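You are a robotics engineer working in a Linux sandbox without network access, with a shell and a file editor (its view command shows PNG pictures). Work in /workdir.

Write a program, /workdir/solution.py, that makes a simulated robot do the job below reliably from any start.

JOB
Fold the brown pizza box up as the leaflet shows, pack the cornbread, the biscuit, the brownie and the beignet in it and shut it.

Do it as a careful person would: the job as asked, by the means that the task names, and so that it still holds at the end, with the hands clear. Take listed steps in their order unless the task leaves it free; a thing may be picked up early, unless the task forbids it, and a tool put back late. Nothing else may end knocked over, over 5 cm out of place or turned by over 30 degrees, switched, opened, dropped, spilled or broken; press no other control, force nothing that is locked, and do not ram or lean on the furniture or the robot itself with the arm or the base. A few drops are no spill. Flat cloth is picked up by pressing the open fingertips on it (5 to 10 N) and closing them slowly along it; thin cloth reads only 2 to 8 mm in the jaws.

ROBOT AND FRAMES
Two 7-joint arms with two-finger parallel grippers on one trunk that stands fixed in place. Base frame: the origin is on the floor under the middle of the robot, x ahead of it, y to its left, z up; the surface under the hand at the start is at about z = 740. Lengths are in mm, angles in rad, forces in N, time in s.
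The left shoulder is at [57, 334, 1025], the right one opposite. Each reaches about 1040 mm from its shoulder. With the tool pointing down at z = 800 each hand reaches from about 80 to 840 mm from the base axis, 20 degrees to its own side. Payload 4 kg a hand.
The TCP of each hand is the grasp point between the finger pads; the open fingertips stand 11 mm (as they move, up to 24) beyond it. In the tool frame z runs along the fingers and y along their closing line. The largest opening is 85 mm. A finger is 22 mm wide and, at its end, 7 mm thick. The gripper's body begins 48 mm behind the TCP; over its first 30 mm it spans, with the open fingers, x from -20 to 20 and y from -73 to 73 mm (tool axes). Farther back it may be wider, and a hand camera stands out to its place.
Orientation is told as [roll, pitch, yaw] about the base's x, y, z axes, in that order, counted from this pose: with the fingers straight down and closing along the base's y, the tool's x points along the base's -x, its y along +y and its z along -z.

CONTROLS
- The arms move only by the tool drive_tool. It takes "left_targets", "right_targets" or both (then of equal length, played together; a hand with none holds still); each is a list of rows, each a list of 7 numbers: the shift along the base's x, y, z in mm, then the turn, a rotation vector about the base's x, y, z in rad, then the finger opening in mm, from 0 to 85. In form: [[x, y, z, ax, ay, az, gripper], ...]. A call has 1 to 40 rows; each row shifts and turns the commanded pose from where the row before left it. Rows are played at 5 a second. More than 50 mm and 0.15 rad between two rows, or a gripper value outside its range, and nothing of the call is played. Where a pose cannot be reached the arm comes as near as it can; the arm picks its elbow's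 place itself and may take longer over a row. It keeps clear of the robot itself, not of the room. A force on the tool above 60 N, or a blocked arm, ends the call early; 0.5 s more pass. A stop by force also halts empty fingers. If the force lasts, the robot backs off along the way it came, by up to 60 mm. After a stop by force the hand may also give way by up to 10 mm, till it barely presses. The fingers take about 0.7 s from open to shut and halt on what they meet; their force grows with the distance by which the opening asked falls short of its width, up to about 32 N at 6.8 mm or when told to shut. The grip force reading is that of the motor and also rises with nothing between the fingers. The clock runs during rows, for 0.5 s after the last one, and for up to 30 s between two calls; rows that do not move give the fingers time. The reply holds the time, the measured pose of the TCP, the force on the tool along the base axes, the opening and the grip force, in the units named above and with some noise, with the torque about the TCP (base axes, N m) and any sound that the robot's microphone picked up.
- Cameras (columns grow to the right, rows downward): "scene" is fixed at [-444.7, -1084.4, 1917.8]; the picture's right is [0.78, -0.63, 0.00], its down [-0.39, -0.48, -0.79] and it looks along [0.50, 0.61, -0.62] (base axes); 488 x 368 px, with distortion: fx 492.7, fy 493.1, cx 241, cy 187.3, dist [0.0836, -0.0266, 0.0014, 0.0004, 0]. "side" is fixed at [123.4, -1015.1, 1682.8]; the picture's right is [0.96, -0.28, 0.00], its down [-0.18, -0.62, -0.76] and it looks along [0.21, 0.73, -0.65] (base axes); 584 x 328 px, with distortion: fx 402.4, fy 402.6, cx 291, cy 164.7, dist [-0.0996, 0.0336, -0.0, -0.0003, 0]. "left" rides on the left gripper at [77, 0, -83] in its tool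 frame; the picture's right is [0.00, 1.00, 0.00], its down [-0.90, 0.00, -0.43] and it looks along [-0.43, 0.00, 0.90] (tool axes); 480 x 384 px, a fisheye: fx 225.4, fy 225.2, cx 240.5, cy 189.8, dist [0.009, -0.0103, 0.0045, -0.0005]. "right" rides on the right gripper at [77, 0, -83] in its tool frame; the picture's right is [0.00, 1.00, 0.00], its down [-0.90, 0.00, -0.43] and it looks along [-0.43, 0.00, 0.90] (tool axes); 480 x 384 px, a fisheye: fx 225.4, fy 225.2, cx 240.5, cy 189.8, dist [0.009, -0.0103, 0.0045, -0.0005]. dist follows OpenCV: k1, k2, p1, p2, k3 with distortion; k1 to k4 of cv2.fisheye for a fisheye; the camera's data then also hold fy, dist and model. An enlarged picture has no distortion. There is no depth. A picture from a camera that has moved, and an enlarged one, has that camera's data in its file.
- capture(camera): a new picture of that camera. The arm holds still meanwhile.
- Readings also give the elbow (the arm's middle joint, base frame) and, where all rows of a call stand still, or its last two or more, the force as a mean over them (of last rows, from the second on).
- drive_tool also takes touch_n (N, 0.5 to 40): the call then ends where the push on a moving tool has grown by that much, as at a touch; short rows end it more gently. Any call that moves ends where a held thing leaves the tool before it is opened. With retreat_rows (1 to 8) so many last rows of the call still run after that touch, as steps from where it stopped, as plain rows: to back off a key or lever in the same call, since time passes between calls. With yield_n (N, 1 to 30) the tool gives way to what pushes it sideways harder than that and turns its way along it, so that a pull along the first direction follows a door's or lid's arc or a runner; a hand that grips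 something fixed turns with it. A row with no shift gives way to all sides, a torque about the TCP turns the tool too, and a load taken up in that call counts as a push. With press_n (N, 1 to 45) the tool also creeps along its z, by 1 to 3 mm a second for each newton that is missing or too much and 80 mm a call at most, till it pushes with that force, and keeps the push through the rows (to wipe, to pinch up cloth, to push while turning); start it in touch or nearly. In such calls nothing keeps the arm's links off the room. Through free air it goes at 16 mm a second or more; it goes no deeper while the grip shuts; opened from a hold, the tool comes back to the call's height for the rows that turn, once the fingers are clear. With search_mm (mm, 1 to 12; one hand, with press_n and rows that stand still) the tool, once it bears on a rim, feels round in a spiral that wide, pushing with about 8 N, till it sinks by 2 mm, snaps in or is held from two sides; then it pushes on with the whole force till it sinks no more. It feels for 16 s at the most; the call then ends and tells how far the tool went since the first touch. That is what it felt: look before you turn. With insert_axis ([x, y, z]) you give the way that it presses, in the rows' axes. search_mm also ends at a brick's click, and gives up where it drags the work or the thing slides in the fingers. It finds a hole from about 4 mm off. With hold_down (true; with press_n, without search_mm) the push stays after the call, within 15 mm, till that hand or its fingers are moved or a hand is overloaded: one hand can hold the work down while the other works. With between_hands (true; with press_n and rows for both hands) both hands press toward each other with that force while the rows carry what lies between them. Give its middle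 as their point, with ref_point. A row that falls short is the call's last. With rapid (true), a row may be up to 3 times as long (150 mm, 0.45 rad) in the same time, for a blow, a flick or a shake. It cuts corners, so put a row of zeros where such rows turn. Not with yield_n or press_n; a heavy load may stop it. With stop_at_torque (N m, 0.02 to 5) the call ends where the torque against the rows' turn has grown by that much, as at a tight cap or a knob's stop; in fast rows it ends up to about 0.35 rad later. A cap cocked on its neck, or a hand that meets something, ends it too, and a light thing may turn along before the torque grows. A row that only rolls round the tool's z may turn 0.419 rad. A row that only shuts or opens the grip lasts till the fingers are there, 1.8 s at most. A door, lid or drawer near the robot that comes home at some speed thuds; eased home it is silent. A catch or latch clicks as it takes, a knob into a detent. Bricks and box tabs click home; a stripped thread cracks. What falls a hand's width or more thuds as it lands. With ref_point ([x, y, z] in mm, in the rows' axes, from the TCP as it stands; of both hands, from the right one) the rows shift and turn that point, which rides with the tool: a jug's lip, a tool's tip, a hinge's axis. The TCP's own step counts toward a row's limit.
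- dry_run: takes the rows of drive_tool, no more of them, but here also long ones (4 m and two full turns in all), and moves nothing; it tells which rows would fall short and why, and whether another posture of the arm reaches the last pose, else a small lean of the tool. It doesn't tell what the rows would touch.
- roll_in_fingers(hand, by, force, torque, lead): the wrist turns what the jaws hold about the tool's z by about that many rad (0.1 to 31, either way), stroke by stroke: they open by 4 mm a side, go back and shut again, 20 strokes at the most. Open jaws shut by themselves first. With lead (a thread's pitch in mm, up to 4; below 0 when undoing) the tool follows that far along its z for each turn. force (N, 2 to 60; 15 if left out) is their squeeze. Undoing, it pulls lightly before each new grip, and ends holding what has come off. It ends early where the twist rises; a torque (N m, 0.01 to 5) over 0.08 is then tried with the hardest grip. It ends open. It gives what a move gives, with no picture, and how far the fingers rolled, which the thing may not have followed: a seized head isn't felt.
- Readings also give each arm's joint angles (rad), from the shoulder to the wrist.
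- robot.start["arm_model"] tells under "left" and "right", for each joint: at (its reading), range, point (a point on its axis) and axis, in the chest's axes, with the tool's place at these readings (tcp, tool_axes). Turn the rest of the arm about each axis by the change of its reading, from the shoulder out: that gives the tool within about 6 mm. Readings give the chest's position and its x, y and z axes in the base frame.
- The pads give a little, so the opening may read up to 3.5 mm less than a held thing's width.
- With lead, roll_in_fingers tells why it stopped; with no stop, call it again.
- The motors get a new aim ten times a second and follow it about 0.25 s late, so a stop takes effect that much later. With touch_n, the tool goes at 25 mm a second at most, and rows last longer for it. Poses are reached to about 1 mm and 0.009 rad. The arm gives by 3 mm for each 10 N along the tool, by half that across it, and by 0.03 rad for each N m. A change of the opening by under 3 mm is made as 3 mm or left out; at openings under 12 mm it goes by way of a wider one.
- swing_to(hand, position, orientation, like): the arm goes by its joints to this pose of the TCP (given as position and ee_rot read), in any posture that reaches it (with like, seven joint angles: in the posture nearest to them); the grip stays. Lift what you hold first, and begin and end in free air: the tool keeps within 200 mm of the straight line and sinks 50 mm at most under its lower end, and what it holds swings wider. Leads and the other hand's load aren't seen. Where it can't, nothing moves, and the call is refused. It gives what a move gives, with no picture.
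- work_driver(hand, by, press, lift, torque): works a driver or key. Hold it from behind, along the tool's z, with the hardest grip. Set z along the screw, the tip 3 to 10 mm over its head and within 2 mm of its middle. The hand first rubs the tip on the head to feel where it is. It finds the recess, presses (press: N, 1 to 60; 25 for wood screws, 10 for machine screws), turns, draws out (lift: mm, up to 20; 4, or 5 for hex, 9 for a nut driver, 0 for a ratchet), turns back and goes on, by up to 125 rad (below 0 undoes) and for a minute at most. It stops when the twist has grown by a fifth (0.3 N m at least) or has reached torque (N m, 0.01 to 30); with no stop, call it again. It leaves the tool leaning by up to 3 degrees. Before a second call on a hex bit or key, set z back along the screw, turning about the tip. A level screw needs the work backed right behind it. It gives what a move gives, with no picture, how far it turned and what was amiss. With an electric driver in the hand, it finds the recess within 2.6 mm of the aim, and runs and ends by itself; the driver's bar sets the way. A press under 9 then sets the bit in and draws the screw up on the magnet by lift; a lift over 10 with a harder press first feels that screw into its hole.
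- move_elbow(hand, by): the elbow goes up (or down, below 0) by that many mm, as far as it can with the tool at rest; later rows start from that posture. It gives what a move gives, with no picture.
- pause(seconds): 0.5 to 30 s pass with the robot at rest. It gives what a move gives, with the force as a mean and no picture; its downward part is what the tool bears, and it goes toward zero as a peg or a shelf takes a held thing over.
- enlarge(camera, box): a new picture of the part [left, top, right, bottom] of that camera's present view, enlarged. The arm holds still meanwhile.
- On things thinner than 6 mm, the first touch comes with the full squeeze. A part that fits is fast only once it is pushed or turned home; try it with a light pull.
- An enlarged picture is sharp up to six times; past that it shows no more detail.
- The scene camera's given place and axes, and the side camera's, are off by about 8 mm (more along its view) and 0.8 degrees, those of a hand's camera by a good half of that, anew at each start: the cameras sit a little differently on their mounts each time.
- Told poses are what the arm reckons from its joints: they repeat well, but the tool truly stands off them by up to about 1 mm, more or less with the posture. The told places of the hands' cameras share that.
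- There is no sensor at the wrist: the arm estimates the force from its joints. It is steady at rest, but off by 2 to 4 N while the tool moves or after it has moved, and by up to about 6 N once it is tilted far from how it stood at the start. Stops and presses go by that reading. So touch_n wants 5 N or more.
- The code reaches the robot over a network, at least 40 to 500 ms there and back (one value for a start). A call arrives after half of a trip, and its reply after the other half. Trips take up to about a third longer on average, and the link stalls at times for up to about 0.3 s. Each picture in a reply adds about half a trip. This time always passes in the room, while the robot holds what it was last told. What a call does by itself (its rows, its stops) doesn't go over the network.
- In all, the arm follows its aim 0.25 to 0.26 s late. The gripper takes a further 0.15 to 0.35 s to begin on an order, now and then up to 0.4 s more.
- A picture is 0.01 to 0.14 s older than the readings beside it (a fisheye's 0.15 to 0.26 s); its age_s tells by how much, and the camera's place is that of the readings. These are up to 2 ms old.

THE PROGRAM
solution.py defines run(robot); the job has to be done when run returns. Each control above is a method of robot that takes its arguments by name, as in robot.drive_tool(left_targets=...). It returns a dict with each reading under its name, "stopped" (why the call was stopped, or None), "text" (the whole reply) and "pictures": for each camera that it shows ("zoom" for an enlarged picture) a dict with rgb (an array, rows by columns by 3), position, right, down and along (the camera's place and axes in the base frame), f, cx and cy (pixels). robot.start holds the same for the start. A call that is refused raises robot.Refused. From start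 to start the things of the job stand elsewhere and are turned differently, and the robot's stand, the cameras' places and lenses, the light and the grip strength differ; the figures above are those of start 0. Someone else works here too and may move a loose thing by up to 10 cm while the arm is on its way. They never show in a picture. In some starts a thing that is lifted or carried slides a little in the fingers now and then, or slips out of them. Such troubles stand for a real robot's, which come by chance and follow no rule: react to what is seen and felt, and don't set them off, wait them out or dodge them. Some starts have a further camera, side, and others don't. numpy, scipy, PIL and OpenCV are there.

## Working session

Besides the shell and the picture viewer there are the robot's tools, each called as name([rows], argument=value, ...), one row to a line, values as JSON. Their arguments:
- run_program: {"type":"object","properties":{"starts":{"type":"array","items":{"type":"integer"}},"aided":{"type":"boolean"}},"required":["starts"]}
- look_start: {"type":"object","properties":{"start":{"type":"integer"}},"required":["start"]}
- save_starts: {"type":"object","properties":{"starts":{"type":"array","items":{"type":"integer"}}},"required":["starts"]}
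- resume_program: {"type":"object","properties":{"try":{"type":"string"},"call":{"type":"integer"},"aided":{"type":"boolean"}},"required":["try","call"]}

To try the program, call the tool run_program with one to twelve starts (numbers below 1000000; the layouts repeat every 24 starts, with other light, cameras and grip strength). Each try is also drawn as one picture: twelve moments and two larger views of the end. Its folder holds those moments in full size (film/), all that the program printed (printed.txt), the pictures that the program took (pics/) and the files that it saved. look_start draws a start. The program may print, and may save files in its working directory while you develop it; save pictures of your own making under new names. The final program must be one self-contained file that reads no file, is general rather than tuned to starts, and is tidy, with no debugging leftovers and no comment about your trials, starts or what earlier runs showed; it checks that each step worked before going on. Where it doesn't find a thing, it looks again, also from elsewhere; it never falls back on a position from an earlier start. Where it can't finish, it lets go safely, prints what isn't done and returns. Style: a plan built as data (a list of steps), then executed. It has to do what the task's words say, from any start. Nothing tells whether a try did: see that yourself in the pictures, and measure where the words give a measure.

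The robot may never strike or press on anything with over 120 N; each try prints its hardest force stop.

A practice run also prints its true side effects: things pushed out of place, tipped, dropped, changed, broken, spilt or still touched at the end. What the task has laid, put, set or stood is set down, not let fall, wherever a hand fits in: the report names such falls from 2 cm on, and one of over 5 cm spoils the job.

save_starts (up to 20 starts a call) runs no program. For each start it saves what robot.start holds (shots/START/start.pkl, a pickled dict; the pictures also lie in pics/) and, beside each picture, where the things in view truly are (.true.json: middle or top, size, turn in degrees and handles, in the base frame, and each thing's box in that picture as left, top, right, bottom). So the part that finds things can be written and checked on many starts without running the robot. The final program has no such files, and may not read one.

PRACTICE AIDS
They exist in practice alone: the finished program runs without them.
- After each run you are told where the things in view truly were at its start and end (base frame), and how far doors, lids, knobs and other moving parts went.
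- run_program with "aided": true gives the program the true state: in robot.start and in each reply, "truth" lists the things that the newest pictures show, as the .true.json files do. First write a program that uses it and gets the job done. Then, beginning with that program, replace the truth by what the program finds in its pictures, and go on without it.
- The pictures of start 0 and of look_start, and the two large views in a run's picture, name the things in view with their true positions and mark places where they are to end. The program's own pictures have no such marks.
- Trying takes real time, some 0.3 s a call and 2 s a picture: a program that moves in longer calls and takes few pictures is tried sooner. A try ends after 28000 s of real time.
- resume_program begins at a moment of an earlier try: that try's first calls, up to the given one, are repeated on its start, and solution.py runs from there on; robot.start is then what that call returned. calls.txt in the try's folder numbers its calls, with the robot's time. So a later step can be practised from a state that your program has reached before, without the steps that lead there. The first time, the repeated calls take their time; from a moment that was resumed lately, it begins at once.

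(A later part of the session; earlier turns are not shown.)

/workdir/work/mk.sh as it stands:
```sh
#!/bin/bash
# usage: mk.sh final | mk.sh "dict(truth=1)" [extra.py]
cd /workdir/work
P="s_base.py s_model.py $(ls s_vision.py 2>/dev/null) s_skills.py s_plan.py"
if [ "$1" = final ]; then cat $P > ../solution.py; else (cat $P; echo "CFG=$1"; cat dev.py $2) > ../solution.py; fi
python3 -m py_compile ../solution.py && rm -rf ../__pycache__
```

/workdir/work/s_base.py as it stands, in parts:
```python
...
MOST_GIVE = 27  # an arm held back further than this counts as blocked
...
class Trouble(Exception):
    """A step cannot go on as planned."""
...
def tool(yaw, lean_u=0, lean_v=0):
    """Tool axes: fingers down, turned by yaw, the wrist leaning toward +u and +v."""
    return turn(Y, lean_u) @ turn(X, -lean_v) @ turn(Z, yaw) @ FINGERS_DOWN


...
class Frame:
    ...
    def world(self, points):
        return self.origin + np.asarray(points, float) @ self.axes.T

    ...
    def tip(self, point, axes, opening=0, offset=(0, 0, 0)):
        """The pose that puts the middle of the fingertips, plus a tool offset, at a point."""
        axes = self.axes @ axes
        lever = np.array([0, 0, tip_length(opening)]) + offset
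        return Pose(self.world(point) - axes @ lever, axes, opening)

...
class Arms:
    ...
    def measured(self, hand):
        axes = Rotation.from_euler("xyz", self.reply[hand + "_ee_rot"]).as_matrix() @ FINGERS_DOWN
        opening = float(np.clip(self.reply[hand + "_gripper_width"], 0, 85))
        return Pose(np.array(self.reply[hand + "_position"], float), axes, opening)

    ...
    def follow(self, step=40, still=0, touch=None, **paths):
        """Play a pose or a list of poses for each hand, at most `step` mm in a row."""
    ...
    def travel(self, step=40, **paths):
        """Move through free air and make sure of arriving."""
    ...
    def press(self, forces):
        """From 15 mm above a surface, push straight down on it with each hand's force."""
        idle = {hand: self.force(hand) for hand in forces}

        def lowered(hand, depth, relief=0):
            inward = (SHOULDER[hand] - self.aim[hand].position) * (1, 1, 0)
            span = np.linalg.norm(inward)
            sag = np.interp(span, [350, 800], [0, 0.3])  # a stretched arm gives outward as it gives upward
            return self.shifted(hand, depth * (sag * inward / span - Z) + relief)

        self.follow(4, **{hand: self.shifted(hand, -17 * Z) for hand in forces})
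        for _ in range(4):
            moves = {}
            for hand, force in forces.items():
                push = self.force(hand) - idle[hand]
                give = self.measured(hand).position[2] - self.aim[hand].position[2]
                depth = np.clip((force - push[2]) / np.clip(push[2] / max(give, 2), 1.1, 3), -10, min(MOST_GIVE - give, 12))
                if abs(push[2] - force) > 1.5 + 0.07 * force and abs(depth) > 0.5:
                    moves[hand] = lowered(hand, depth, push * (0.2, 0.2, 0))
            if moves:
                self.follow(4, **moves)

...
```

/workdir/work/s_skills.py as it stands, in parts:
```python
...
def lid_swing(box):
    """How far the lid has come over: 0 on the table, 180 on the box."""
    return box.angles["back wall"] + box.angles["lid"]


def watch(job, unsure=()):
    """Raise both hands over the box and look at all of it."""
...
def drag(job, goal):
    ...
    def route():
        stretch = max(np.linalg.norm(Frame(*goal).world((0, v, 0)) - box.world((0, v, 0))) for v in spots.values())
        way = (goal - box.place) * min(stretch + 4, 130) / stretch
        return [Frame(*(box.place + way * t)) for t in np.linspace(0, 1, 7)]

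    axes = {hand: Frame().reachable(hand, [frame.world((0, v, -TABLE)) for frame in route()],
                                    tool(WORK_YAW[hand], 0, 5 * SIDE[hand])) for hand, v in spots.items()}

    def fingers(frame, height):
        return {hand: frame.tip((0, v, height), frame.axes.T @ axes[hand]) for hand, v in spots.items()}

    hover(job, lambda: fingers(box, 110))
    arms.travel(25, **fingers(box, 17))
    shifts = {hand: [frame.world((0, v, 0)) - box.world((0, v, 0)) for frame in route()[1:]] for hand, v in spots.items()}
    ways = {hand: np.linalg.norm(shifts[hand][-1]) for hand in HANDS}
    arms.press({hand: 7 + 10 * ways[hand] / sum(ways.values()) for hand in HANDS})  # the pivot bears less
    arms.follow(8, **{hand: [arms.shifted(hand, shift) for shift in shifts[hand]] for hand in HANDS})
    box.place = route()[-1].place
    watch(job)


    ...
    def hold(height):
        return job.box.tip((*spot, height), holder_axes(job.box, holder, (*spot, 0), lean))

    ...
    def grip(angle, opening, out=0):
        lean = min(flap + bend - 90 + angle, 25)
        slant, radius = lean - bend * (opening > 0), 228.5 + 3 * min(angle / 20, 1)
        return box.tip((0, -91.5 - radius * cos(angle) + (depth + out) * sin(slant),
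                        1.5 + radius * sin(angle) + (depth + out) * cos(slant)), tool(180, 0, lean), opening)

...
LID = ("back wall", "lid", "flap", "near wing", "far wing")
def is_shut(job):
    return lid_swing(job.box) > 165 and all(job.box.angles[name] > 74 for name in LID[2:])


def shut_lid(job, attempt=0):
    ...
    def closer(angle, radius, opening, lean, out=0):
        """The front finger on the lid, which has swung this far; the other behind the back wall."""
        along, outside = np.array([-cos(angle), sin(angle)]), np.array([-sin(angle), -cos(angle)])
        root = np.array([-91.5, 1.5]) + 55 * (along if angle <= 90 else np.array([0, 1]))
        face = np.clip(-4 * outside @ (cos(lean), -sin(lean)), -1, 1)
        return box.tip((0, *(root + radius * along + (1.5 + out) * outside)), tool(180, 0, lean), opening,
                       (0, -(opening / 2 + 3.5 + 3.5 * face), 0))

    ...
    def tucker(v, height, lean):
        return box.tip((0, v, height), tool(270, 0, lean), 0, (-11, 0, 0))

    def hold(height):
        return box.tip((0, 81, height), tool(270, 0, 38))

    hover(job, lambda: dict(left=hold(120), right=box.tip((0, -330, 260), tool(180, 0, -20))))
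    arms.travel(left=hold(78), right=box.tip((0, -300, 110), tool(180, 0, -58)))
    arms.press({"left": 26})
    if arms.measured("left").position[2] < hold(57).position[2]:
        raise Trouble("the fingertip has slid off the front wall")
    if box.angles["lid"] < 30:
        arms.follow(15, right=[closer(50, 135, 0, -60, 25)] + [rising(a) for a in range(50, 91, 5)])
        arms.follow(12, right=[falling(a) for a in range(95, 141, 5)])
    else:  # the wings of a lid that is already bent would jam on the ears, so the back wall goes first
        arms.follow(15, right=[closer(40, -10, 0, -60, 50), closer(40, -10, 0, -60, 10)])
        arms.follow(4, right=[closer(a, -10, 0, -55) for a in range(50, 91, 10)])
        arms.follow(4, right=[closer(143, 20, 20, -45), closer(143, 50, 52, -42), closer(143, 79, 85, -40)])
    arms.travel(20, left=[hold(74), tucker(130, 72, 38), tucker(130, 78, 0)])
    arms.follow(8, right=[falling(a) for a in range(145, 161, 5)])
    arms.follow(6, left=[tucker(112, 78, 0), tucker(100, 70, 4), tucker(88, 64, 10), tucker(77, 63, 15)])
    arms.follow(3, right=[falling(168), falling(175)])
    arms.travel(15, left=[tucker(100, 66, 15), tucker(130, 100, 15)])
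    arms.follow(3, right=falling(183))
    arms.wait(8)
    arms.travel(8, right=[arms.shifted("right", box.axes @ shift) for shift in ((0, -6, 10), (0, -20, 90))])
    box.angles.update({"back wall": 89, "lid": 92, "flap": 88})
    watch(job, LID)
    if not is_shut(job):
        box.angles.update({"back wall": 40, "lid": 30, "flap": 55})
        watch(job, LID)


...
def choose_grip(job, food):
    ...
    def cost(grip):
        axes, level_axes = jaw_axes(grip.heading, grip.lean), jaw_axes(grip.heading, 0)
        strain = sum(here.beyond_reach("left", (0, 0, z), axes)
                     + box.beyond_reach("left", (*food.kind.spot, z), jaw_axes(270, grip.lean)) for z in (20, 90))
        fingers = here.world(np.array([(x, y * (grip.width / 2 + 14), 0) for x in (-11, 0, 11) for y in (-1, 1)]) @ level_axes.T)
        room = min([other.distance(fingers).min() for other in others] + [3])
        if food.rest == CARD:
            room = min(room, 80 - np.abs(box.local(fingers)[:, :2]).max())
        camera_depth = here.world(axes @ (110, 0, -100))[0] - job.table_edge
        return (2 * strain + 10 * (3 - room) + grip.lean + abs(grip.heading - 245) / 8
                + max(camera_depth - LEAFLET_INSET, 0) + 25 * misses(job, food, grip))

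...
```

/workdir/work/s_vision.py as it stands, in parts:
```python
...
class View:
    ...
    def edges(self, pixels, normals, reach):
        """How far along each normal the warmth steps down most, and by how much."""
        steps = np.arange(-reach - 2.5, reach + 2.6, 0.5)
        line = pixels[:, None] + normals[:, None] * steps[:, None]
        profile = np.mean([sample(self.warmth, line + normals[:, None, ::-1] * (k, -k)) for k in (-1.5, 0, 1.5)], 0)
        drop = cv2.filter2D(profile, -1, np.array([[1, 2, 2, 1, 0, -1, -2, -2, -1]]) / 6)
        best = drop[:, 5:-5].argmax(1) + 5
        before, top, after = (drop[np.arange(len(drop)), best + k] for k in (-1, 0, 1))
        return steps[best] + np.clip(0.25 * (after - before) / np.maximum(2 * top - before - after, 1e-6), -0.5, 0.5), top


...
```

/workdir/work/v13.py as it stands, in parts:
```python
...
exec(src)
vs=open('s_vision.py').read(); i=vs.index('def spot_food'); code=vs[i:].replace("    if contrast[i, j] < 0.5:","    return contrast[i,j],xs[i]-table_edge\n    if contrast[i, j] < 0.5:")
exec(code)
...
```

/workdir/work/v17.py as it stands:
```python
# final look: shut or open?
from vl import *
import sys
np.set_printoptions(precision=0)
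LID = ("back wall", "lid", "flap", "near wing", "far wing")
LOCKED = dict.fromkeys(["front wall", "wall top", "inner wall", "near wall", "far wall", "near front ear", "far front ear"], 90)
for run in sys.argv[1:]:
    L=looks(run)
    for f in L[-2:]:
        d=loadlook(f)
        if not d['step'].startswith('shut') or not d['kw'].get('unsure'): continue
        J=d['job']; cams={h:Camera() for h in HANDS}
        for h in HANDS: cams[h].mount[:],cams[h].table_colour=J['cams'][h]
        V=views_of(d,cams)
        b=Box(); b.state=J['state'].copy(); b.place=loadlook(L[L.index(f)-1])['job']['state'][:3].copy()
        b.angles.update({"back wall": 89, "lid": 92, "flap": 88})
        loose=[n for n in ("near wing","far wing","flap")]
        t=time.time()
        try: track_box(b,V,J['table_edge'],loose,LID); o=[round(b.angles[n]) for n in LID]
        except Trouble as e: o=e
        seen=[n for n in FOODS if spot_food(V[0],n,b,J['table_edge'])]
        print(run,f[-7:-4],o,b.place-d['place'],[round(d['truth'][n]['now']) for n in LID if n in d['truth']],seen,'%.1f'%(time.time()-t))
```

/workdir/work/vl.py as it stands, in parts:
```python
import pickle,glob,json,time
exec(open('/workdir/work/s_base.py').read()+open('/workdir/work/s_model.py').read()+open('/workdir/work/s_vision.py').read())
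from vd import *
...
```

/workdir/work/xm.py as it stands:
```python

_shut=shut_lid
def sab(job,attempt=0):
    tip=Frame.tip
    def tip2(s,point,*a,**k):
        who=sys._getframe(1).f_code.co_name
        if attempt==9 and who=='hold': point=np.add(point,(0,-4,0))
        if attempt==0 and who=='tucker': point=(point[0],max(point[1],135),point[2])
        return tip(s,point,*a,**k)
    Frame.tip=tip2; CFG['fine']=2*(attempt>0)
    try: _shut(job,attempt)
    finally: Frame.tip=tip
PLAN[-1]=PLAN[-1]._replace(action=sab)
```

resume_program(try="062_start110", call=509, aided=true)

```text
start 110: the program ran to its end; ended at 1004 s after 39 calls; force stops 1, the hardest at 60 N; side effects: none; picture: runs/064_start110/film.png
truly, at the start (base frame, mm): brown pizza box middle [450.0, -93.0, 741.0], turned -154.0 degrees; cornbread middle [399.0, 171.0, 764.0], turned 90.0 degrees; brown pizza box inside top [451.0, -94.0, 743.0], turned -154.0 degrees; biscuit middle [405.0, 256.0, 765.0], turned 86.0 degrees; brownie middle [314.0, 177.0, 762.0], turned 83.0 degrees; beignet middle [321.0, 262.0, 764.0], turned 93.0 degrees; box leaflet middle [581.0, 333.0, 873.0], turned -94.0 degrees; blue serving board middle [360.0, 217.0, 745.0], turned 86.0 degrees; brown pizza box right side middle [348.0, -143.0, 741.0], turned to -0.0 degrees (shut 90.0, open 0.0); brown pizza box back wall middle [503.0, -200.0, 741.0], turned to -0.0 degrees (shut 90.0, open 0.0); brown pizza box left side middle [553.0, -43.0, 741.0], turned to 0.0 degrees (shut 90.0, open 0.0); brown pizza box front wall middle [398.0, 14.0, 741.0], turned to -0.0 degrees (shut 90.0, open 0.0); brown pizza box wall top middle [384.0, 42.0, 741.0], turned to -0.0 degrees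 (shut 90.0, open 0.0); brown pizza box right back ear middle [399.0, -249.0, 741.0], turned to 0.0 degrees (shut 90.0, open 0.0); brown pizza box left back ear middle [604.0, -148.0, 741.0], turned to 0.0 degrees (shut 90.0, open 0.0); brown pizza box right front ear middle [296.0, -37.0, 742.0], turned to -0.0 degrees (shut 90.0, open 0.0)
truly, at the end (base frame, mm): brown pizza box middle [423.0, -58.0, 741.0], turned 179.0 degrees; cornbread middle [461.0, -95.0, 757.0], turned 89.0 degrees; brown pizza box inside top [423.0, -60.0, 743.0], turned 179.0 degrees; biscuit middle [389.0, -97.0, 758.0], turned 114.0 degrees; brownie middle [461.0, -20.0, 755.0], turned 90.0 degrees; beignet middle [389.0, -31.0, 757.0], turned 180.0 degrees; brown pizza box lid flap middle [422.0, -120.0, 966.0], turned to 34.8 degrees (shut 90.0, open 0.0); brown pizza box lid middle [421.0, -161.0, 868.0], turned to 54.3 degrees (shut 90.0, open 0.0); brown pizza box left lid wing middle [504.0, -140.0, 865.0], turned to 89.3 degrees (shut 90.0, open 0.0); brown pizza box right lid wing middle [339.0, -138.0, 865.0], turned to 89.9 degrees (shut 90.0, open 0.0); brown pizza box wall top middle [424.0, 31.0, 797.0], turned to 83.2 degrees (shut 90.0, open 0.0); brown pizza box inner wall middle [424.0, 27.0, 770.0], turned to 96.0 degrees (shut 90.0, open 0.0); brown pizza box front wall middle [424.0, 34.0, 769.0], turned to 89.5 degrees (shut 90.0, open 0.0); brown pizza box left side middle [509.0, -59.0, 769.0], turned to 89.1 degrees (shut 90.0, open 0.0); brown pizza box right side middle [336.0, -57.0, 769.0], turned to 89.1 degrees (shut 90.0, open 0.0); brown pizza box left back ear middle [479.0, -149.0, 769.0], turned to 86.6 degrees (shut 90.0, open 0.0)
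truly, parts that move: brown pizza box right side turns from 90 (shut) to 0 (open) degrees: -0 at the start, -0 to 89.2 on the way, 89.1 at the end; brown pizza box back wall turns from 90 (shut) to 0 (open) degrees: -0 at the start, -0 to 90.5 on the way, 51.1 at the end; brown pizza box left side turns from 90 (shut) to 0 (open) degrees: 0 at the start, 0 to 89.2 on the way, 89.1 at the end; brown pizza box front wall turns from 90 (shut) to 0 (open) degrees: -0 at the start, -0 to 90.5 on the way, 89.5 at the end; brown pizza box wall top turns from 90 (shut) to 0 (open) degrees: -0 at the start, -0 to 83.2 on the way, 83.2 at the end; brown pizza box right back ear turns from 90 (shut) to 0 (open) degrees: 0 at the start, 0 to 90 on the way, 86.6 at the end; brown pizza box left back ear turns from 90 (shut) to 0 (open) degrees: 0 at the start, 0 to 90 on the way, 86.6 at the end; brown pizza box right front ear turns from 90 (shut) to 0 (open) degrees: -0 at the start, -0 to -0 on the way, -0 at the end
shut the lid: stopped in row 14 (right hand): the force on the tool passed its limit at 60 N (the readings are from after the stop); the commanded pose is now the measured one
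```

```bash
cd /workdir/work; cut -c1-250 ../runs/064_start110/log.txt | tail -22
```

```text
 t972 tra shut_lid:1064 r[0,-74,123] F[-1,1,-1] w85/1 | BW74 box(423,-58,741,-1,0) fbe88 flap35 lid55 nbe88
 t974 tra watch:698 l[1,145,130] F[0,-0,0] w0/26 r[-0,-74,129] F[-0,-3,-2] w85/0 | BW72
 t976 tra watch:701 l[0,20,174] F[0,0,-1] w0/26 r[-0,-331,270] F[-1,1,-1] w0/26 | lid54
LOOK 2 [424.  -57.5  -0.7] err [1.4 0.1 0.2] BW=49 lid=55 flap=29 nwg=89 fwg=88 lE[163,110,1369] j1 1.2 j7 -2.0 rE[132,-398,1434] j1 -0.7 j7 0.4 fbe87
 t979 tra watch:698 l[-0,17,175] F[1,0,-1] w0/26 r[0,-333,270] F[-1,0,-1] w0/26 | 
 t980 tra watch:701 l[-0,20,175] F[1,1,-0] w0/26 r[-0,-330,270] F[-2,-2,-1] w0/26 | 
LOOK 3 [424.3 -58.3  -0.7] err [ 1.6 -0.7  0.2] BW=50 lid=54 flap=58 nwg=89 fwg=88 lE[162,111,1370] j1 1.2 j7 -2.0 rE[130,-394,1435] j1 -0.7 j7 0.3 
 t984 tra hover:710 l[0,81,120] F[1,-1,1] w0/26 r[1,-330,260] F[-0,-2,-0] w0/26 | 
LOOK 4 [424.8 -59.3  -0.7] err [ 2.1 -1.6  0.3] lE[263,268,1388] j1 0.3 j7 -0.9 rE[142,-412,1429] j1 -0.7 j7 0.4 
 t987 tra shut_lid:1046 l[0,81,78] F[1,-1,0] w0/26 r[0,-300,110] F[-2,-2,-2] w0/27 | 
 t989 pre shut_lid:1047 l[0,81,65] F[-2,0,10] w0/26 e[0,-1,4] | nbe87
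 t990 pre shut_lid:1047 l[0,80,64] F[-1,0,21] w0/26 e[1,-2,9] | 
 t991 pre shut_lid:1047 l[-0,80,64] F[-0,-1,25] w0/26 e[1,-2,11] | 
 t994 shu shut_lid:1054 r[3,-183,7] F[1,-1,9] w5/0 e[2,-45,-7] | BW51 IW96 WT83 bisc(389,-97,758,0) !stopped in row 14 (right hand): the force on the tool passed its limit at 60 N (the readings are from after the stop); the commanded pose is now the 
PRINT shut the lid: stopped in row 14 (right hand): the force on the tool passed its limit at 60 N (the readings are from after the stop); the commanded pose is now the measured one
 t996 set let_go:215 r[3,-180,11] F[0,3,13] w18/0 e[-0,2,3] | 
 t998 tra recover:1306 l[1,81,129] F[-0,-1,0] w0/26 r[3,-183,124] F[2,1,-2] w20/0 e[0,-3,-5] | 
 t1000 tra recover:1306 l[1,81,130] F[-0,-2,-0] w0/26 r[3,-181,130] F[1,-0,-3] w20/0 | 
 t1001 tra watch:698 l[1,81,130] F[-0,-1,-0] w0/26 r[3,-181,130] F[1,0,-3] w20/0 | 
 t1003 tra watch:701 l[0,21,175] F[0,0,1] w0/26 r[0,-330,270] F[0,-1,-0] w0/29 | 
LOOK 5 [424.  -58.1  -0.7] err [ 1.3 -0.3  0.1] BW=49 lid=55 flap=30 nwg=89 fwg=87 lE[171,123,1374] j1 1.1 j7 -2.0 rE[133,-401,1433] j1 -0.7 j7 0.3 
GIVE UP
```

```bash
cd /workdir/work; python3 - <<'E'
s=open('s_skills.py').read()
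s=s.replace('''        arms.follow(15, right=[closer(40, -10, 0, -60, 50), closer(40, -10, 0, -60, 10)])
''','''        arms.travel(15, right=box.tip((0, -150, 36), tool(180, 0, -55)))
''')
open('s_skills.py','w').write(s)
E
python3 res.py 062_start110 17 99 "tries=2" xm.py
```

```text
resume 062_start110 call 509 t 932.1
```

resume_program(try="062_start110", call=509, aided=true)

```text
start 110: the program ran to its end; ended at 1037 s after 51 calls; force stops 0; side effects: none; picture: runs/065_start110/film.png
truly, at the start (base frame, mm): brown pizza box middle [450.0, -93.0, 741.0], turned -154.0 degrees; cornbread middle [399.0, 171.0, 764.0], turned 90.0 degrees; brown pizza box inside top [451.0, -94.0, 743.0], turned -154.0 degrees; biscuit middle [405.0, 256.0, 765.0], turned 86.0 degrees; brownie middle [314.0, 177.0, 762.0], turned 83.0 degrees; beignet middle [321.0, 262.0, 764.0], turned 93.0 degrees; box leaflet middle [581.0, 333.0, 873.0], turned -94.0 degrees; blue serving board middle [360.0, 217.0, 745.0], turned 86.0 degrees; brown pizza box right side middle [348.0, -143.0, 741.0], turned to -0.0 degrees (shut 90.0, open 0.0); brown pizza box back wall middle [503.0, -200.0, 741.0], turned to -0.0 degrees (shut 90.0, open 0.0); brown pizza box left side middle [553.0, -43.0, 741.0], turned to 0.0 degrees (shut 90.0, open 0.0); brown pizza box front wall middle [398.0, 14.0, 741.0], turned to -0.0 degrees (shut 90.0, open 0.0); brown pizza box wall top middle [384.0, 42.0, 741.0], turned to -0.0 degrees (shut 90.0, open 0.0); brown pizza box right back ear middle [399.0, -249.0, 741.0], turned to 0.0 degrees (shut 90.0, open 0.0); brown pizza box left back ear middle [604.0, -148.0, 741.0], turned to 0.0 degrees (shut 90.0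, open 0.0); brown pizza box right front ear middle [296.0, -37.0, 742.0], turned to -0.0 degrees (shut 90.0, open 0.0)
truly, at the end (base frame, mm): brown pizza box middle [422.0, -57.0, 741.0], turned 179.0 degrees; cornbread middle [460.0, -94.0, 757.0], turned 89.0 degrees; brown pizza box inside top [422.0, -58.0, 743.0], turned 179.0 degrees; biscuit middle [388.0, -95.0, 758.0], turned 114.0 degrees; brownie middle [461.0, -19.0, 755.0], turned 90.0 degrees; beignet middle [389.0, -30.0, 757.0], turned 179.0 degrees; brown pizza box lid middle [422.0, -64.0, 794.0], turned to 93.9 degrees (shut 90.0, open 0.0); brown pizza box wall top middle [424.0, 32.0, 797.0], turned to 87.0 degrees (shut 90.0, open 0.0); brown pizza box lid flap middle [424.0, 23.0, 768.0], turned to 85.9 degrees (shut 90.0, open 0.0); brown pizza box inner wall middle [424.0, 28.0, 770.0], turned to 92.3 degrees (shut 90.0, open 0.0); brown pizza box front wall middle [424.0, 35.0, 769.0], turned to 89.5 degrees (shut 90.0, open 0.0); brown pizza box left lid wing middle [505.0, -62.0, 772.0], turned to 88.7 degrees (shut 90.0, open 0.0); brown pizza box right lid wing middle [340.0, -60.0, 772.0], turned to 89.3 degrees (shut 90.0, open 0.0); brown pizza box left side middle [509.0, -58.0, 769.0], turned to 89.6 degrees (shut 90.0, open 0.0); brown pizza box right side middle [336.0, -56.0, 769.0], turned to 89.6 degrees (shut 90.0, open 0.0); brown pizza box back wall middle [421.0, -149.0, 769.0], turned to 87.8 degrees (shut 90.0, open 0.0)
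truly, parts that move: brown pizza box right side turns from 90 (shut) to 0 (open) degrees: -0 at the start, -0 to 89.6 on the way, 89.6 at the end; brown pizza box back wall turns from 90 (shut) to 0 (open) degrees: -0 at the start, -0 to 90.4 on the way, 87.8 at the end; brown pizza box left side turns from 90 (shut) to 0 (open) degrees: 0 at the start, 0 to 89.6 on the way, 89.6 at the end; brown pizza box front wall turns from 90 (shut) to 0 (open) degrees: -0 at the start, -0 to 90.5 on the way, 89.5 at the end; brown pizza box wall top turns from 90 (shut) to 0 (open) degrees: -0 at the start, -0 to 87.4 on the way, 87 at the end; brown pizza box right back ear turns from 90 (shut) to 0 (open) degrees: 0 at the start, 0 to 90 on the way, 89.5 at the end; brown pizza box left back ear turns from 90 (shut) to 0 (open) degrees: 0 at the start, 0 to 90 on the way, 89.5 at the end; brown pizza box right front ear turns from 90 (shut) to 0 (open) degrees: -0 at the start, -0 to -0 on the way, -0 at the end
The box is folded, packed and shut.
```

```bash
cd /workdir/work; sed -n '/^LOOK 4/,$p' ../runs/065_start110/log.txt | grep -v '^      ' | cut -c1-250
```

```text
LOOK 4 [424.4 -59.1  -0.7] err [ 2.  -2.   0.1] lE[262,266,1388] j1 0.3 j7 -0.9 rE[142,-411,1429] j1 -0.7 j7 0.4 
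 t988 tra shut_lid:1046 l[-1,81,78] F[-0,-2,2] w0/26 r[-0,-300,110] F[1,-1,-2] w0/29 | 
 t989 pre shut_lid:1047 l[0,81,65] F[-2,-0,11] w0/26 e[1,-0,4] | nbe87
 t990 pre shut_lid:1047 l[0,80,64] F[-2,0,24] w0/26 e[2,-1,11] | 
 t992 pre shut_lid:1047 l[0,80,64] F[-3,1,28] w0/26 e[2,-2,13] | IW96 WT83
 t995 tra shut_lid:1054 r[-0,-150,36] F[-1,-0,-1] w0/29 | BW51 IW95 WT85
 t998 shu shut_lid:1055 r[0,-120,34] F[2,0,-2] w0/30 | BW60 brow(461,-20,755,0) lid53
 t999 shu shut_lid:1055 r[0,-105,40] F[-1,-2,-2] w0/29 | BW76 corn(461,-95,757,0) fbe89 lid54 nbe89
 t1000 shu shut_lid:1055 r[0,-98,41] F[1,-1,-2] w0/29 | BW85
 t1005 shu shut_lid:1056 r[-1,-64,76] F[-2,-1,-1] w85/0 | BW83 IW93 WT87 box(423,-57,741,-1,0) lid62
 t1008 tra shut_lid:1057 l[1,141,78] F[2,0,-0] w0/26 | IW92 bisc(389,-96,758,0) brow(461,-19,755,0)
 t1009 shu shut_lid:1058 r[-0,-67,73] F[0,-0,-3] w85/0 | BW84 lid67
 t1010 shu shut_lid:1058 r[-1,-59,62] F[-1,-1,-1] w85/0 | BW86 bisc(388,-96,758,0) lid74
 t1012 shu shut_lid:1059 l[0,113,68] F[0,4,1] w0/26 | bisc(389,-96,758,0) box(423,-58,741,-1,0) brow(461,-20,755,0) flap60 lid72
 t1014 shu shut_lid:1059 l[0,88,60] F[1,3,1] w0/26 | beig(390,-31,757,0) brow(462,-20,755,0) flap95
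 t1016 shu shut_lid:1060 r[0,-56,46] F[0,-6,5] w85/2 e[0,-2,3] | BW87 flap101 lid85 nwg89
 t1018 tra shut_lid:1061 l[-1,141,97] F[2,0,0] w0/26 | beig(389,-30,757,0) bisc(388,-95,758,0) box(422,-57,741,-1,0) brow(461,-19,755,0) corn(460,-94,757,0) flap91 lid87
 t1020 shu shut_lid:1062 r[-1,-54,34] F[1,-1,2] w85/2 | BW88 fbe90 lid93 nbe90
 t1029 shu shut_lid:1063 l[-1,141,98] F[2,0,-0] w0/27 r[-1,-54,34] F[0,-0,0] w85/2 | FW90 NW90 lid94
 t1032 tra shut_lid:1064 r[-0,-75,123] F[1,0,-2] w85/0 | flap86
 t1034 tra watch:698 l[0,141,130] F[0,-0,-1] w0/26 r[-0,-75,130] F[-0,-1,-2] w85/0 | 
 t1036 tra watch:701 l[-0,20,174] F[1,-0,1] w0/26 r[-1,-330,270] F[1,-0,-1] w0/28 | 
LOOK 5 [423.6 -57.6  -0.7] err [ 1.2 -0.8  0.1] BW=86 lid=89 flap=88 nwg=94 fwg=84 lE[157,100,1364] j1 1.2 j7 -1.9 rE[140,-376,1435] j1 -0.5 j7 0.4 
  -> True {'FR': 90, 'WT': 90, 'IW': 90, 'BW': 86, 'lid': 89, 'flap': 88, 'NW': 90, 'nwg': 94, 'nbe': 83, 'nfe': 90, 'FW': 90, 'fwg': 84, 'fbe': 83, 'ffe': 90}
PRINT The box is folded, packed and shut.
```

```bash
cd /workdir/work; python3 - <<'E'
s=open('s_skills.py').read()
s=s.replace('''        return box.tip((0, 81, height), tool(270, 0, 38))

''','''        return box.tip((0, 81, height), tool(270, 0, 38))

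    def check_hold():
        if arms.measured("left").position[2] < hold(57).position[2]:
            raise Trouble("the fingertip has slid off the front wall")

''')
s=s.replace('''    arms.press({"left": 26})
    if arms.measured("left").position[2] < hold(57).position[2]:
        raise Trouble("the fingertip has slid off the front wall")
    if box.angles["lid"] < 30:
''','''    arms.press({"left": 26})
    check_hold()
    if box.angles["lid"] < 25:
''')
s=s.replace('''closer(143, 79, 85, -40)])
''','''closer(143, 79, 85, -40)])
    check_hold()
''')
s=s.replace('''    shifts = {hand: [frame.world((0, v, 0)) - box.world((0, v, 0)) for frame in route()[1:]] for hand, v in spots.items()}
''','''    shifts = {hand: [frame.world((0, v, 0)) - box.world((0, v, 0)) for frame in route()[1:]]
              for hand, v in spots.items()}
''')
s=s.replace('''        fingers = here.world(np.array([(x, y * (grip.width / 2 + 14), 0) for x in (-11, 0, 11) for y in (-1, 1)]) @ level_axes.T)
''','''        backs = np.array([(x, y * (grip.width / 2 + 14), 0) for x in (-11, 0, 11) for y in (-1, 1)])
        fingers = here.world(backs @ level_axes.T)
''')
open('s_skills.py','w').write(s)
s=open('s_base.py').read()
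s=s.replace('''                depth = np.clip((force - push[2]) / np.clip(push[2] / max(give, 2), 1.1, 3), -10, min(MOST_GIVE - give, 12))
''','''                stiffness = np.clip(push[2] / max(give, 2), 1.1, 3)
                depth = np.clip((force - push[2]) / stiffness, -10, min(MOST_GIVE - give, 12))
''')
open('s_base.py','w').write(s)
s=open('s_vision.py').read()
s=s.replace('''        return steps[best] + np.clip(0.25 * (after - before) / np.maximum(2 * top - before - after, 1e-6), -0.5, 0.5), top
''','''        between = 0.25 * (after - before) / np.maximum(2 * top - before - after, 1e-6)
        return steps[best] + np.clip(between, -0.5, 0.5), top
''')
open('s_vision.py','w').write(s)
E
awk 'length>120{print FILENAME":"FNR": "length}' s_*.py
sed -e 's/{"back wall": 89, "lid": 92, "flap": 88}/{"back wall": 40, "lid": 30, "flap": 55}/' -e "s/b.place=loadlook(L\[L.index(f)-1\])\['job'\]\['state'\]\[:3\].copy()/pass/" v17.py > v18.py; python3 v18.py 062_start110 062_start111 062_start112 062_start117 057_start92
sed -n '/^LID = /,/^# -----/p' s_skills.py
```

```text
062_start110 090 [38, 14, 53, 90, 88] [2. 1. 0.] [40, 12, 47, 90, 89] ['cornbread', 'biscuit', 'brownie', 'beignet'] 1.2
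062_start110 091 [12, 47, 46, 91, 90] [ 2.  1. -0.] [40, 12, 47, 90, 89] ['cornbread', 'biscuit', 'brownie', 'beignet'] 1.5
062_start111 084 [29, 30, 0, 8, 93] [1. 2. 0.] [88, 94, 86, 89, 88] [] 0.8
062_start112 085 [28, 28, 0, 6, 86] [ 1.  2. -0.] [89, 93, 87, 89, 89] [] 0.8
062_start117 083 [28, 29, 0, 6, 93] [ 1.  1. -0.] [88, 93, 87, 91, 88] [] 0.8
057_start92 082 [32, 32, 0, 6, 89] [ 1.  2. -0.] [88, 94, 86, 90, 89] [] 0.7
LID = ("back wall", "lid", "flap", "near wing", "far wing")


def is_shut(job):
    return lid_swing(job.box) > 165 and all(job.box.angles[name] > 74 for name in LID[2:])


def shut_lid(job, attempt=0):
    """Bring the lid over with one open hand while the other tucks the flap in."""
    arms, box = job.arms, job.box

    def closer(angle, radius, opening, lean, out=0):
        """The front finger on the lid, which has swung this far; the other behind the back wall."""
        along, outside = np.array([-cos(angle), sin(angle)]), np.array([-sin(angle), -cos(angle)])
        root = np.array([-91.5, 1.5]) + 55 * (along if angle <= 90 else np.array([0, 1]))
        face = np.clip(-4 * outside @ (cos(lean), -sin(lean)), -1, 1)
        return box.tip((0, *(root + radius * along + (1.5 + out) * outside)), tool(180, 0, lean), opening,
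                       (0, -(opening / 2 + 3.5 + 3.5 * face), 0))

    def rising(angle):
        return closer(angle, 135 - 0.9 * (angle - 50), max(angle - 60, 0), -60 + 0.55 * (angle - 50))

    def falling(angle):
        return closer(angle, np.interp(angle, [90, 150, 186], [99, 76, 74]), np.interp(angle, [90, 130], [30, 85]),
                      np.interp(angle, [90, 140], [-38, -30]))

    def tucker(v, height, lean):
        return box.tip((0, v, height), tool(270, 0, lean), 0, (-11, 0, 0))

    def hold(height):
        return box.tip((0, 81, height), tool(270, 0, 38))

    def check_hold():
        if arms.measured("left").position[2] < hold(57).position[2]:
            raise Trouble("the fingertip has slid off the front wall")

    hover(job, lambda: dict(left=hold(120), right=box.tip((0, -330, 260), tool(180, 0, -20))))
    arms.travel(left=hold(78), right=box.tip((0, -300, 110), tool(180, 0, -58)))
    arms.press({"left": 26})
    check_hold()
    if box.angles["lid"] < 25:
        arms.follow(15, right=[closer(50, 135, 0, -60, 25)] + [rising(a) for a in range(50, 91, 5)])
        arms.follow(12, right=[falling(a) for a in range(95, 141, 5)])
    else:  # the wings of a lid that is already bent would jam on the ears, so the back wall goes first
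        arms.travel(15, right=box.tip((0, -150, 36), tool(180, 0, -55)))
        arms.follow(4, right=[closer(a, -10, 0, -55) for a in range(50, 91, 10)])
        arms.follow(4, right=[closer(143, 20, 20, -45), closer(143, 50, 52, -42), closer(143, 79, 85, -40)])
    check_hold()
    arms.travel(20, left=[hold(74), tucker(130, 72, 38), tucker(130, 78, 0)])
    arms.follow(8, right=[falling(a) for a in range(145, 161, 5)])
    arms.follow(6, left=[tucker(112, 78, 0), tucker(100, 70, 4), tucker(88, 64, 10), tucker(77, 63, 15)])
    arms.follow(3, right=[falling(168), falling(175)])
    arms.travel(15, left=[tucker(100, 66, 15), tucker(130, 100, 15)])
    arms.follow(3, right=falling(183))
    arms.wait(8)
    arms.travel(8, right=[arms.shifted("right", box.axes @ shift) for shift in ((0, -6, 10), (0, -20, 90))])
    box.angles.update({"back wall": 89, "lid": 92, "flap": 88})
    watch(job, LID)
    if not is_shut(job):
        box.angles.update({"back wall": 40, "lid": 30, "flap": 55})
        watch(job, LID)


# ---------------------------------------------------------------- handling the food
```

```bash
cd /workdir/work; python3 - <<'E'
s=open('s_skills.py').read()
s=s.replace('''    if box.angles["lid"] < 25:
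''','''    if lid_swing(box) < 75:
''')
s=s.replace('''    if not is_shut(job):
        box.angles.update({"back wall": 40, "lid": 30, "flap": 55})
        watch(job, LID)
''','')
open('s_skills.py','w').write(s)
E
./mk.sh final; python3 smoke.py; python3 -m pyflakes ../solution.py 2>&1 | head; grep -n "#" ../solution.py | grep -v -- "-----"; grep -n "open(\|pickle\|truth" ../solution.py; mkdir -p bak/066; cp s_*.py bak/066; cp ../solution.py bak/final_066.py; wc -l ../solution.py
```

```text
The box is folded, packed and shut.
369 calls
python3.13: No module named pyflakes
19:WORK_YAW = {"left": 270, "right": 90}  # closing along u, cameras facing away from each other
22:REACH = (290, 695)  # of the wrist from the shoulder
24:MOST_GIVE = 27  # an arm held back further than this counts as blocked
34:MISHAPS = (Trouble, ValueError, cv2.error)  # the last two come of pictures that show too little
171:                # Card that brushes past the jaws is told as a slip too: go on, the next look will tell.
196:            sag = np.interp(span, [350, 800], [0, 0.3])  # a stretched arm gives outward as it gives upward
247:# A panel hinges on its parent along a line through `hinge`, square to `outward`.
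248:# All are given as they lie in the flat blank.
313:# `corner` is a radius, `top` the top face's share of the width, `squeeze` how far the jaws
314:# shut beyond the width, and `spot` the place in the box.
341:LEAFLET_INSET = 260  # from the table's near edge
381:        overexposed = self.rgb[..., 0] > 248  # there, red is reckoned from the other two
743:    arms.press({hand: 7 + 10 * ways[hand] / sum(ways.values()) for hand in HANDS})  # the pivot bears less
795:AJAR = 20  # from this angle on a fingertip gets under a panel
978:    bend, depth = max(45 - flap, 0), np.interp(flap, [30, 50], [26, 16])  # to keep the hand off the table
1059:    else:  # the wings of a lid that is already bent would jam on the ears, so the back wall goes first
1078:# Heights of the fingertips above the ground that a pastry lies on, and above the table.
1080:LEAST_GRIP = 1.1  # N
1218:    still_there(job, name, (20, 5), may_hide=attempt > 0)  # in the hand's shadow
1317:FLAT, ROLLED = (237, -170), (122, -60)  # clearance and most_y, before and after the front wall is up
1318:ELBOW_ROOM = 425  # the least x at which the left arm gets to the near side of the box
1371 ../solution.py
```

run_program(starts=[122,123,124,125,126,127,128,129,130,131,132,133])

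```text
start 122: the program ran to its end; ended at 1145 s after 551 calls; force stops 0; side effects: none; picture: runs/066_start122/film.png
truly, at the start (base frame, mm): brown pizza box middle [432.0, -233.0, 741.0], turned 174.0 degrees; cornbread middle [380.0, 136.0, 764.0], turned 111.0 degrees; brown pizza box inside top [432.0, -235.0, 743.0], turned 174.0 degrees; biscuit middle [356.0, 218.0, 765.0], turned 107.0 degrees; brownie middle [298.0, 112.0, 762.0], turned 104.0 degrees; beignet middle [274.0, 194.0, 764.0], turned 114.0 degrees; box leaflet middle [539.0, 235.0, 873.0], turned -90.0 degrees; blue serving board middle [327.0, 165.0, 745.0], turned 107.0 degrees; brown pizza box left side middle [546.0, -244.0, 741.0], turned to -0.0 degrees (shut 90.0, open 0.0); brown pizza box back wall middle [421.0, -352.0, 741.0], turned to -0.0 degrees (shut 90.0, open 0.0); brown pizza box left back ear middle [534.0, -361.0, 741.0], turned to 0.0 degrees (shut 90.0, open 0.0); brown pizza box front wall middle [444.0, -114.0, 741.0], turned to -0.0 degrees (shut 90.0, open 0.0); brown pizza box left front ear middle [557.0, -127.0, 741.0], turned to -0.0 degrees (shut 90.0, open 0.0); brown pizza box right side middle [319.0, -222.0, 741.0], turned to -0.0 degrees (shut 90.0, open 0.0); brown pizza box wall top middle [447.0, -84.0, 741.0], turned to -0.0 degrees (shut 90.0, open 0.0); brown pizza box right back ear middle [308.0, -339.0, 741.0], turned to 0.0 degrees (shut 90.0, open 0.0)
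truly, at the end (base frame, mm): brown pizza box middle [379.0, -91.0, 741.0], turned 179.0 degrees; brown pizza box inside top [379.0, -93.0, 743.0], turned 179.0 degrees; biscuit middle [345.0, -129.0, 758.0], turned 122.0 degrees; brownie middle [417.0, -54.0, 755.0], turned 179.0 degrees; brown pizza box lid middle [379.0, -98.0, 794.0], turned to 93.9 degrees (shut 90.0, open 0.0); brown pizza box wall top middle [381.0, -2.0, 797.0], turned to 81.4 degrees (shut 90.0, open 0.0); brown pizza box inner wall middle [381.0, -6.0, 770.0], turned to 97.8 degrees (shut 90.0, open 0.0); brown pizza box lid flap middle [381.0, -11.0, 768.0], turned to 85.9 degrees (shut 90.0, open 0.0); brown pizza box front wall middle [381.0, 1.0, 769.0], turned to 89.6 degrees (shut 90.0, open 0.0); brown pizza box right lid wing middle [297.0, -94.0, 772.0], turned to 89.9 degrees (shut 90.0, open 0.0); brown pizza box left lid wing middle [462.0, -96.0, 772.0], turned to 88.6 degrees (shut 90.0, open 0.0); brown pizza box right side middle [293.0, -89.0, 769.0], turned to 89.6 degrees (shut 90.0, open 0.0); brown pizza box left side middle [466.0, -92.0, 769.0], turned to 89.6 degrees (shut 90.0, open 0.0); brown pizza box right front ear middle [323.0, -2.0, 769.0], turned to 89.6 degrees (shut 90.0, open 0.0); brown pizza box left front ear middle [438.0, -3.0, 769.0], turned to 89.6 degrees (shut 90.0, open 0.0); brown pizza box back wall middle [378.0, -184.0, 769.0], turned to 87.8 degrees (shut 90.0, open 0.0)
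truly, parts that move: brown pizza box left side turns from 90 (shut) to 0 (open) degrees: -0 at the start, -0 to 142.9 on the way, 89.6 at the end; brown pizza box back wall turns from 90 (shut) to 0 (open) degrees: -0 at the start, -0.6 to 90.5 on the way, 87.8 at the end; brown pizza box left back ear turns from 90 (shut) to 0 (open) degrees: 0 at the start, -18.3 to 137.1 on the way, 89.5 at the end; brown pizza box front wall turns from 90 (shut) to 0 (open) degrees: -0 at the start, -0.1 to 90.7 on the way, 89.6 at the end; brown pizza box left front ear turns from 90 (shut) to 0 (open) degrees: -0 at the start, -18.4 to 138.3 on the way, 89.6 at the end; brown pizza box right side turns from 90 (shut) to 0 (open) degrees: -0 at the start, -0 to 145.1 on the way, 89.6 at the end; brown pizza box wall top turns from 90 (shut) to 0 (open) degrees: -0 at the start, -0 to 94.3 on the way, 81.4 at the end; brown pizza box right back ear turns from 90 (shut) to 0 (open) degrees: 0 at the start, -24.4 to 135.5 on the way, 89.5 at the end
pack the cornbread: the cornbread is not in the hand
pack the brownie: the fingers do not feel the brownie
The box is folded, packed and shut.

start 123: the program ran to its end; ended at 1020 s after 552 calls; force stops 0; side effects: none; picture: runs/066_start123/film.png
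truly, at the start (base frame, mm): brown pizza box middle [474.0, -191.0, 741.0], turned 176.0 degrees; cornbread middle [322.0, 203.0, 764.0], turned -86.0 degrees; brown pizza box inside top [474.0, -193.0, 743.0], turned 176.0 degrees; biscuit middle [322.0, 118.0, 765.0], turned -90.0 degrees; brownie middle [407.0, 204.0, 762.0], turned -93.0 degrees; beignet middle [407.0, 119.0, 764.0], turned -83.0 degrees; brown pizza box front wall middle [483.0, -72.0, 741.0], turned to -0.0 degrees (shut 90.0, open 0.0); brown pizza box left side middle [588.0, -200.0, 741.0], turned to -0.0 degrees (shut 90.0, open 0.0); brown pizza box left front ear middle [596.0, -82.0, 741.0], turned to -0.0 degrees (shut 90.0, open 0.0); box leaflet middle [584.0, 281.0, 873.0], turned -92.0 degrees; brown pizza box wall top middle [485.0, -41.0, 741.0], turned to -0.0 degrees (shut 90.0, open 0.0); brown pizza box inner wall middle [487.0, -11.0, 741.0], turned to -0.0 degrees (shut 90.0, open 0.0); brown pizza box right side middle [360.0, -183.0, 741.0], turned to -0.0 degrees (shut 90.0, open 0.0); brown pizza box right front ear middle [369.0, -66.0, 741.0], turned to -0.0 degrees (shut 90.0, open 0.0); brown pizza box back wall middle [465.0, -310.0, 741.0], turned to -0.0 degrees (shut 90.0, open 0.0); brown pizza box left back ear middle [579.0, -317.0, 741.0], turned to 0.0 degrees (shut 90.0, open 0.0)
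truly, at the end (base frame, mm): brown pizza box middle [417.0, -54.0, 741.0], turned 179.0 degrees; cornbread middle [455.0, -91.0, 757.0], turned -91.0 degrees; brown pizza box inside top [417.0, -56.0, 743.0], turned 179.0 degrees; biscuit middle [382.0, -91.0, 758.0], turned -71.0 degrees; brownie middle [455.0, -20.0, 755.0], turned -89.0 degrees; beignet middle [384.0, -19.0, 758.0], turned -90.0 degrees; brown pizza box lid middle [417.0, -61.0, 794.0], turned to 94.0 degrees (shut 90.0, open 0.0); brown pizza box wall top middle [418.0, 34.0, 797.0], turned to 84.5 degrees (shut 90.0, open 0.0); brown pizza box inner wall middle [418.0, 30.0, 770.0], turned to 94.7 degrees (shut 90.0, open 0.0); brown pizza box lid flap middle [418.0, 26.0, 768.0], turned to 85.8 degrees (shut 90.0, open 0.0); brown pizza box front wall middle [418.0, 37.0, 769.0], turned to 89.5 degrees (shut 90.0, open 0.0); brown pizza box right lid wing middle [335.0, -58.0, 772.0], turned to 90.1 degrees (shut 90.0, open 0.0); brown pizza box left lid wing middle [500.0, -59.0, 772.0], turned to 88.1 degrees (shut 90.0, open 0.0); brown pizza box right side middle [331.0, -54.0, 769.0], turned to 89.6 degrees (shut 90.0, open 0.0); brown pizza box right front ear middle [361.0, 35.0, 769.0], turned to 89.6 degrees (shut 90.0, open 0.0); brown pizza box left side middle [504.0, -55.0, 769.0], turned to 89.6 degrees (shut 90.0, open 0.0)
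truly, parts that move: brown pizza box front wall turns from 90 (shut) to 0 (open) degrees: -0 at the start, -0.1 to 91.7 on the way, 89.5 at the end; brown pizza box left side turns from 90 (shut) to 0 (open) degrees: -0 at the start, -0 to 142 on the way, 89.6 at the end; brown pizza box left front ear turns from 90 (shut) to 0 (open) degrees: -0 at the start, -15.8 to 138.1 on the way, 89.6 at the end; brown pizza box wall top turns from 90 (shut) to 0 (open) degrees: -0 at the start, -0.1 to 94.5 on the way, 84.5 at the end; brown pizza box inner wall turns from 90 (shut) to 0 (open) degrees: -0 at the start, -0 to 124.1 on the way, 94.7 at the end; brown pizza box right side turns from 90 (shut) to 0 (open) degrees: -0 at the start, -0 to 143.3 on the way, 89.6 at the end; brown pizza box right front ear turns from 90 (shut) to 0 (open) degrees: -0 at the start, -19.6 to 138.9 on the way, 89.6 at the end; brown pizza box back wall turns from 90 (shut) to 0 (open) degrees: -0 at the start, -1.1 to 90.4 on the way, 87.8 at the end
pack the biscuit: the fingers do not feel the biscuit
pack the brownie: the fingers do not feel the brownie
pack the brownie: the fingers do not feel the brownie
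The box is folded, packed and shut.

start 124: the program ran to its end; ended at 1100 s after 610 calls; force stops 0; side effects: none; picture: runs/066_start124/film.png
truly, at the start (base frame, mm): brown pizza box middle [319.0, -231.0, 741.0], turned 179.0 degrees; cornbread middle [354.0, 118.0, 764.0], turned 80.0 degrees; brown pizza box inside top [319.0, -233.0, 743.0], turned 179.0 degrees; biscuit middle [375.0, 200.0, 765.0], turned 76.0 degrees; brownie middle [272.0, 139.0, 762.0], turned 73.0 degrees; beignet middle [293.0, 221.0, 764.0], turned 83.0 degrees; box leaflet middle [539.0, 185.0, 873.0], turned -90.0 degrees; door lever middle [672.0, 611.0, 1021.0], turned to -0.0 degrees (shut 0.0, open 40.0); brown pizza box left front ear middle [435.0, -116.0, 741.0], turned to -0.0 degrees (shut 90.0, open 0.0); brown pizza box front wall middle [321.0, -112.0, 741.0], turned to -0.0 degrees (shut 90.0, open 0.0); brown pizza box left side middle [433.0, -234.0, 741.0], turned to -0.0 degrees (shut 90.0, open 0.0); brown pizza box wall top middle [322.0, -81.0, 741.0], turned to -0.0 degrees (shut 90.0, open 0.0); brown pizza box inner wall middle [322.0, -51.0, 741.0], turned to -0.0 degrees (shut 90.0, open 0.0); blue serving board middle [324.0, 169.0, 745.0], turned 76.0 degrees; brown pizza box right front ear middle [207.0, -112.0, 741.0], turned to -0.0 degrees (shut 90.0, open 0.0); brown pizza box left back ear middle [431.0, -351.0, 741.0], turned to 0.0 degrees (shut 90.0, open 0.0)
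truly, at the end (base frame, mm): brown pizza box middle [371.0, -140.0, 741.0], turned 179.0 degrees; cornbread middle [409.0, -179.0, 757.0], turned 88.0 degrees; brown pizza box inside top [371.0, -142.0, 743.0], turned 179.0 degrees; biscuit middle [337.0, -178.0, 758.0], turned 105.0 degrees; brownie middle [410.0, -103.0, 755.0], turned 89.0 degrees; beignet middle [340.0, -104.0, 757.0], turned 179.0 degrees; brown pizza box lid middle [371.0, -147.0, 794.0], turned to 93.9 degrees (shut 90.0, open 0.0); brown pizza box wall top middle [373.0, -52.0, 797.0], turned to 81.2 degrees (shut 90.0, open 0.0); brown pizza box inner wall middle [373.0, -56.0, 770.0], turned to 97.9 degrees (shut 90.0, open 0.0); brown pizza box lid flap middle [373.0, -60.0, 768.0], turned to 85.9 degrees (shut 90.0, open 0.0); brown pizza box front wall middle [373.0, -49.0, 769.0], turned to 89.6 degrees (shut 90.0, open 0.0); brown pizza box left lid wing middle [453.0, -146.0, 772.0], turned to 89.0 degrees (shut 90.0, open 0.0); brown pizza box right lid wing middle [289.0, -143.0, 772.0], turned to 89.4 degrees (shut 90.0, open 0.0); brown pizza box left side middle [458.0, -142.0, 769.0], turned to 89.6 degrees (shut 90.0, open 0.0); brown pizza box left front ear middle [430.0, -53.0, 769.0], turned to 89.6 degrees (shut 90.0, open 0.0); brown pizza box right front ear middle [316.0, -51.0, 769.0], turned to 89.6 degrees (shut 90.0, open 0.0)
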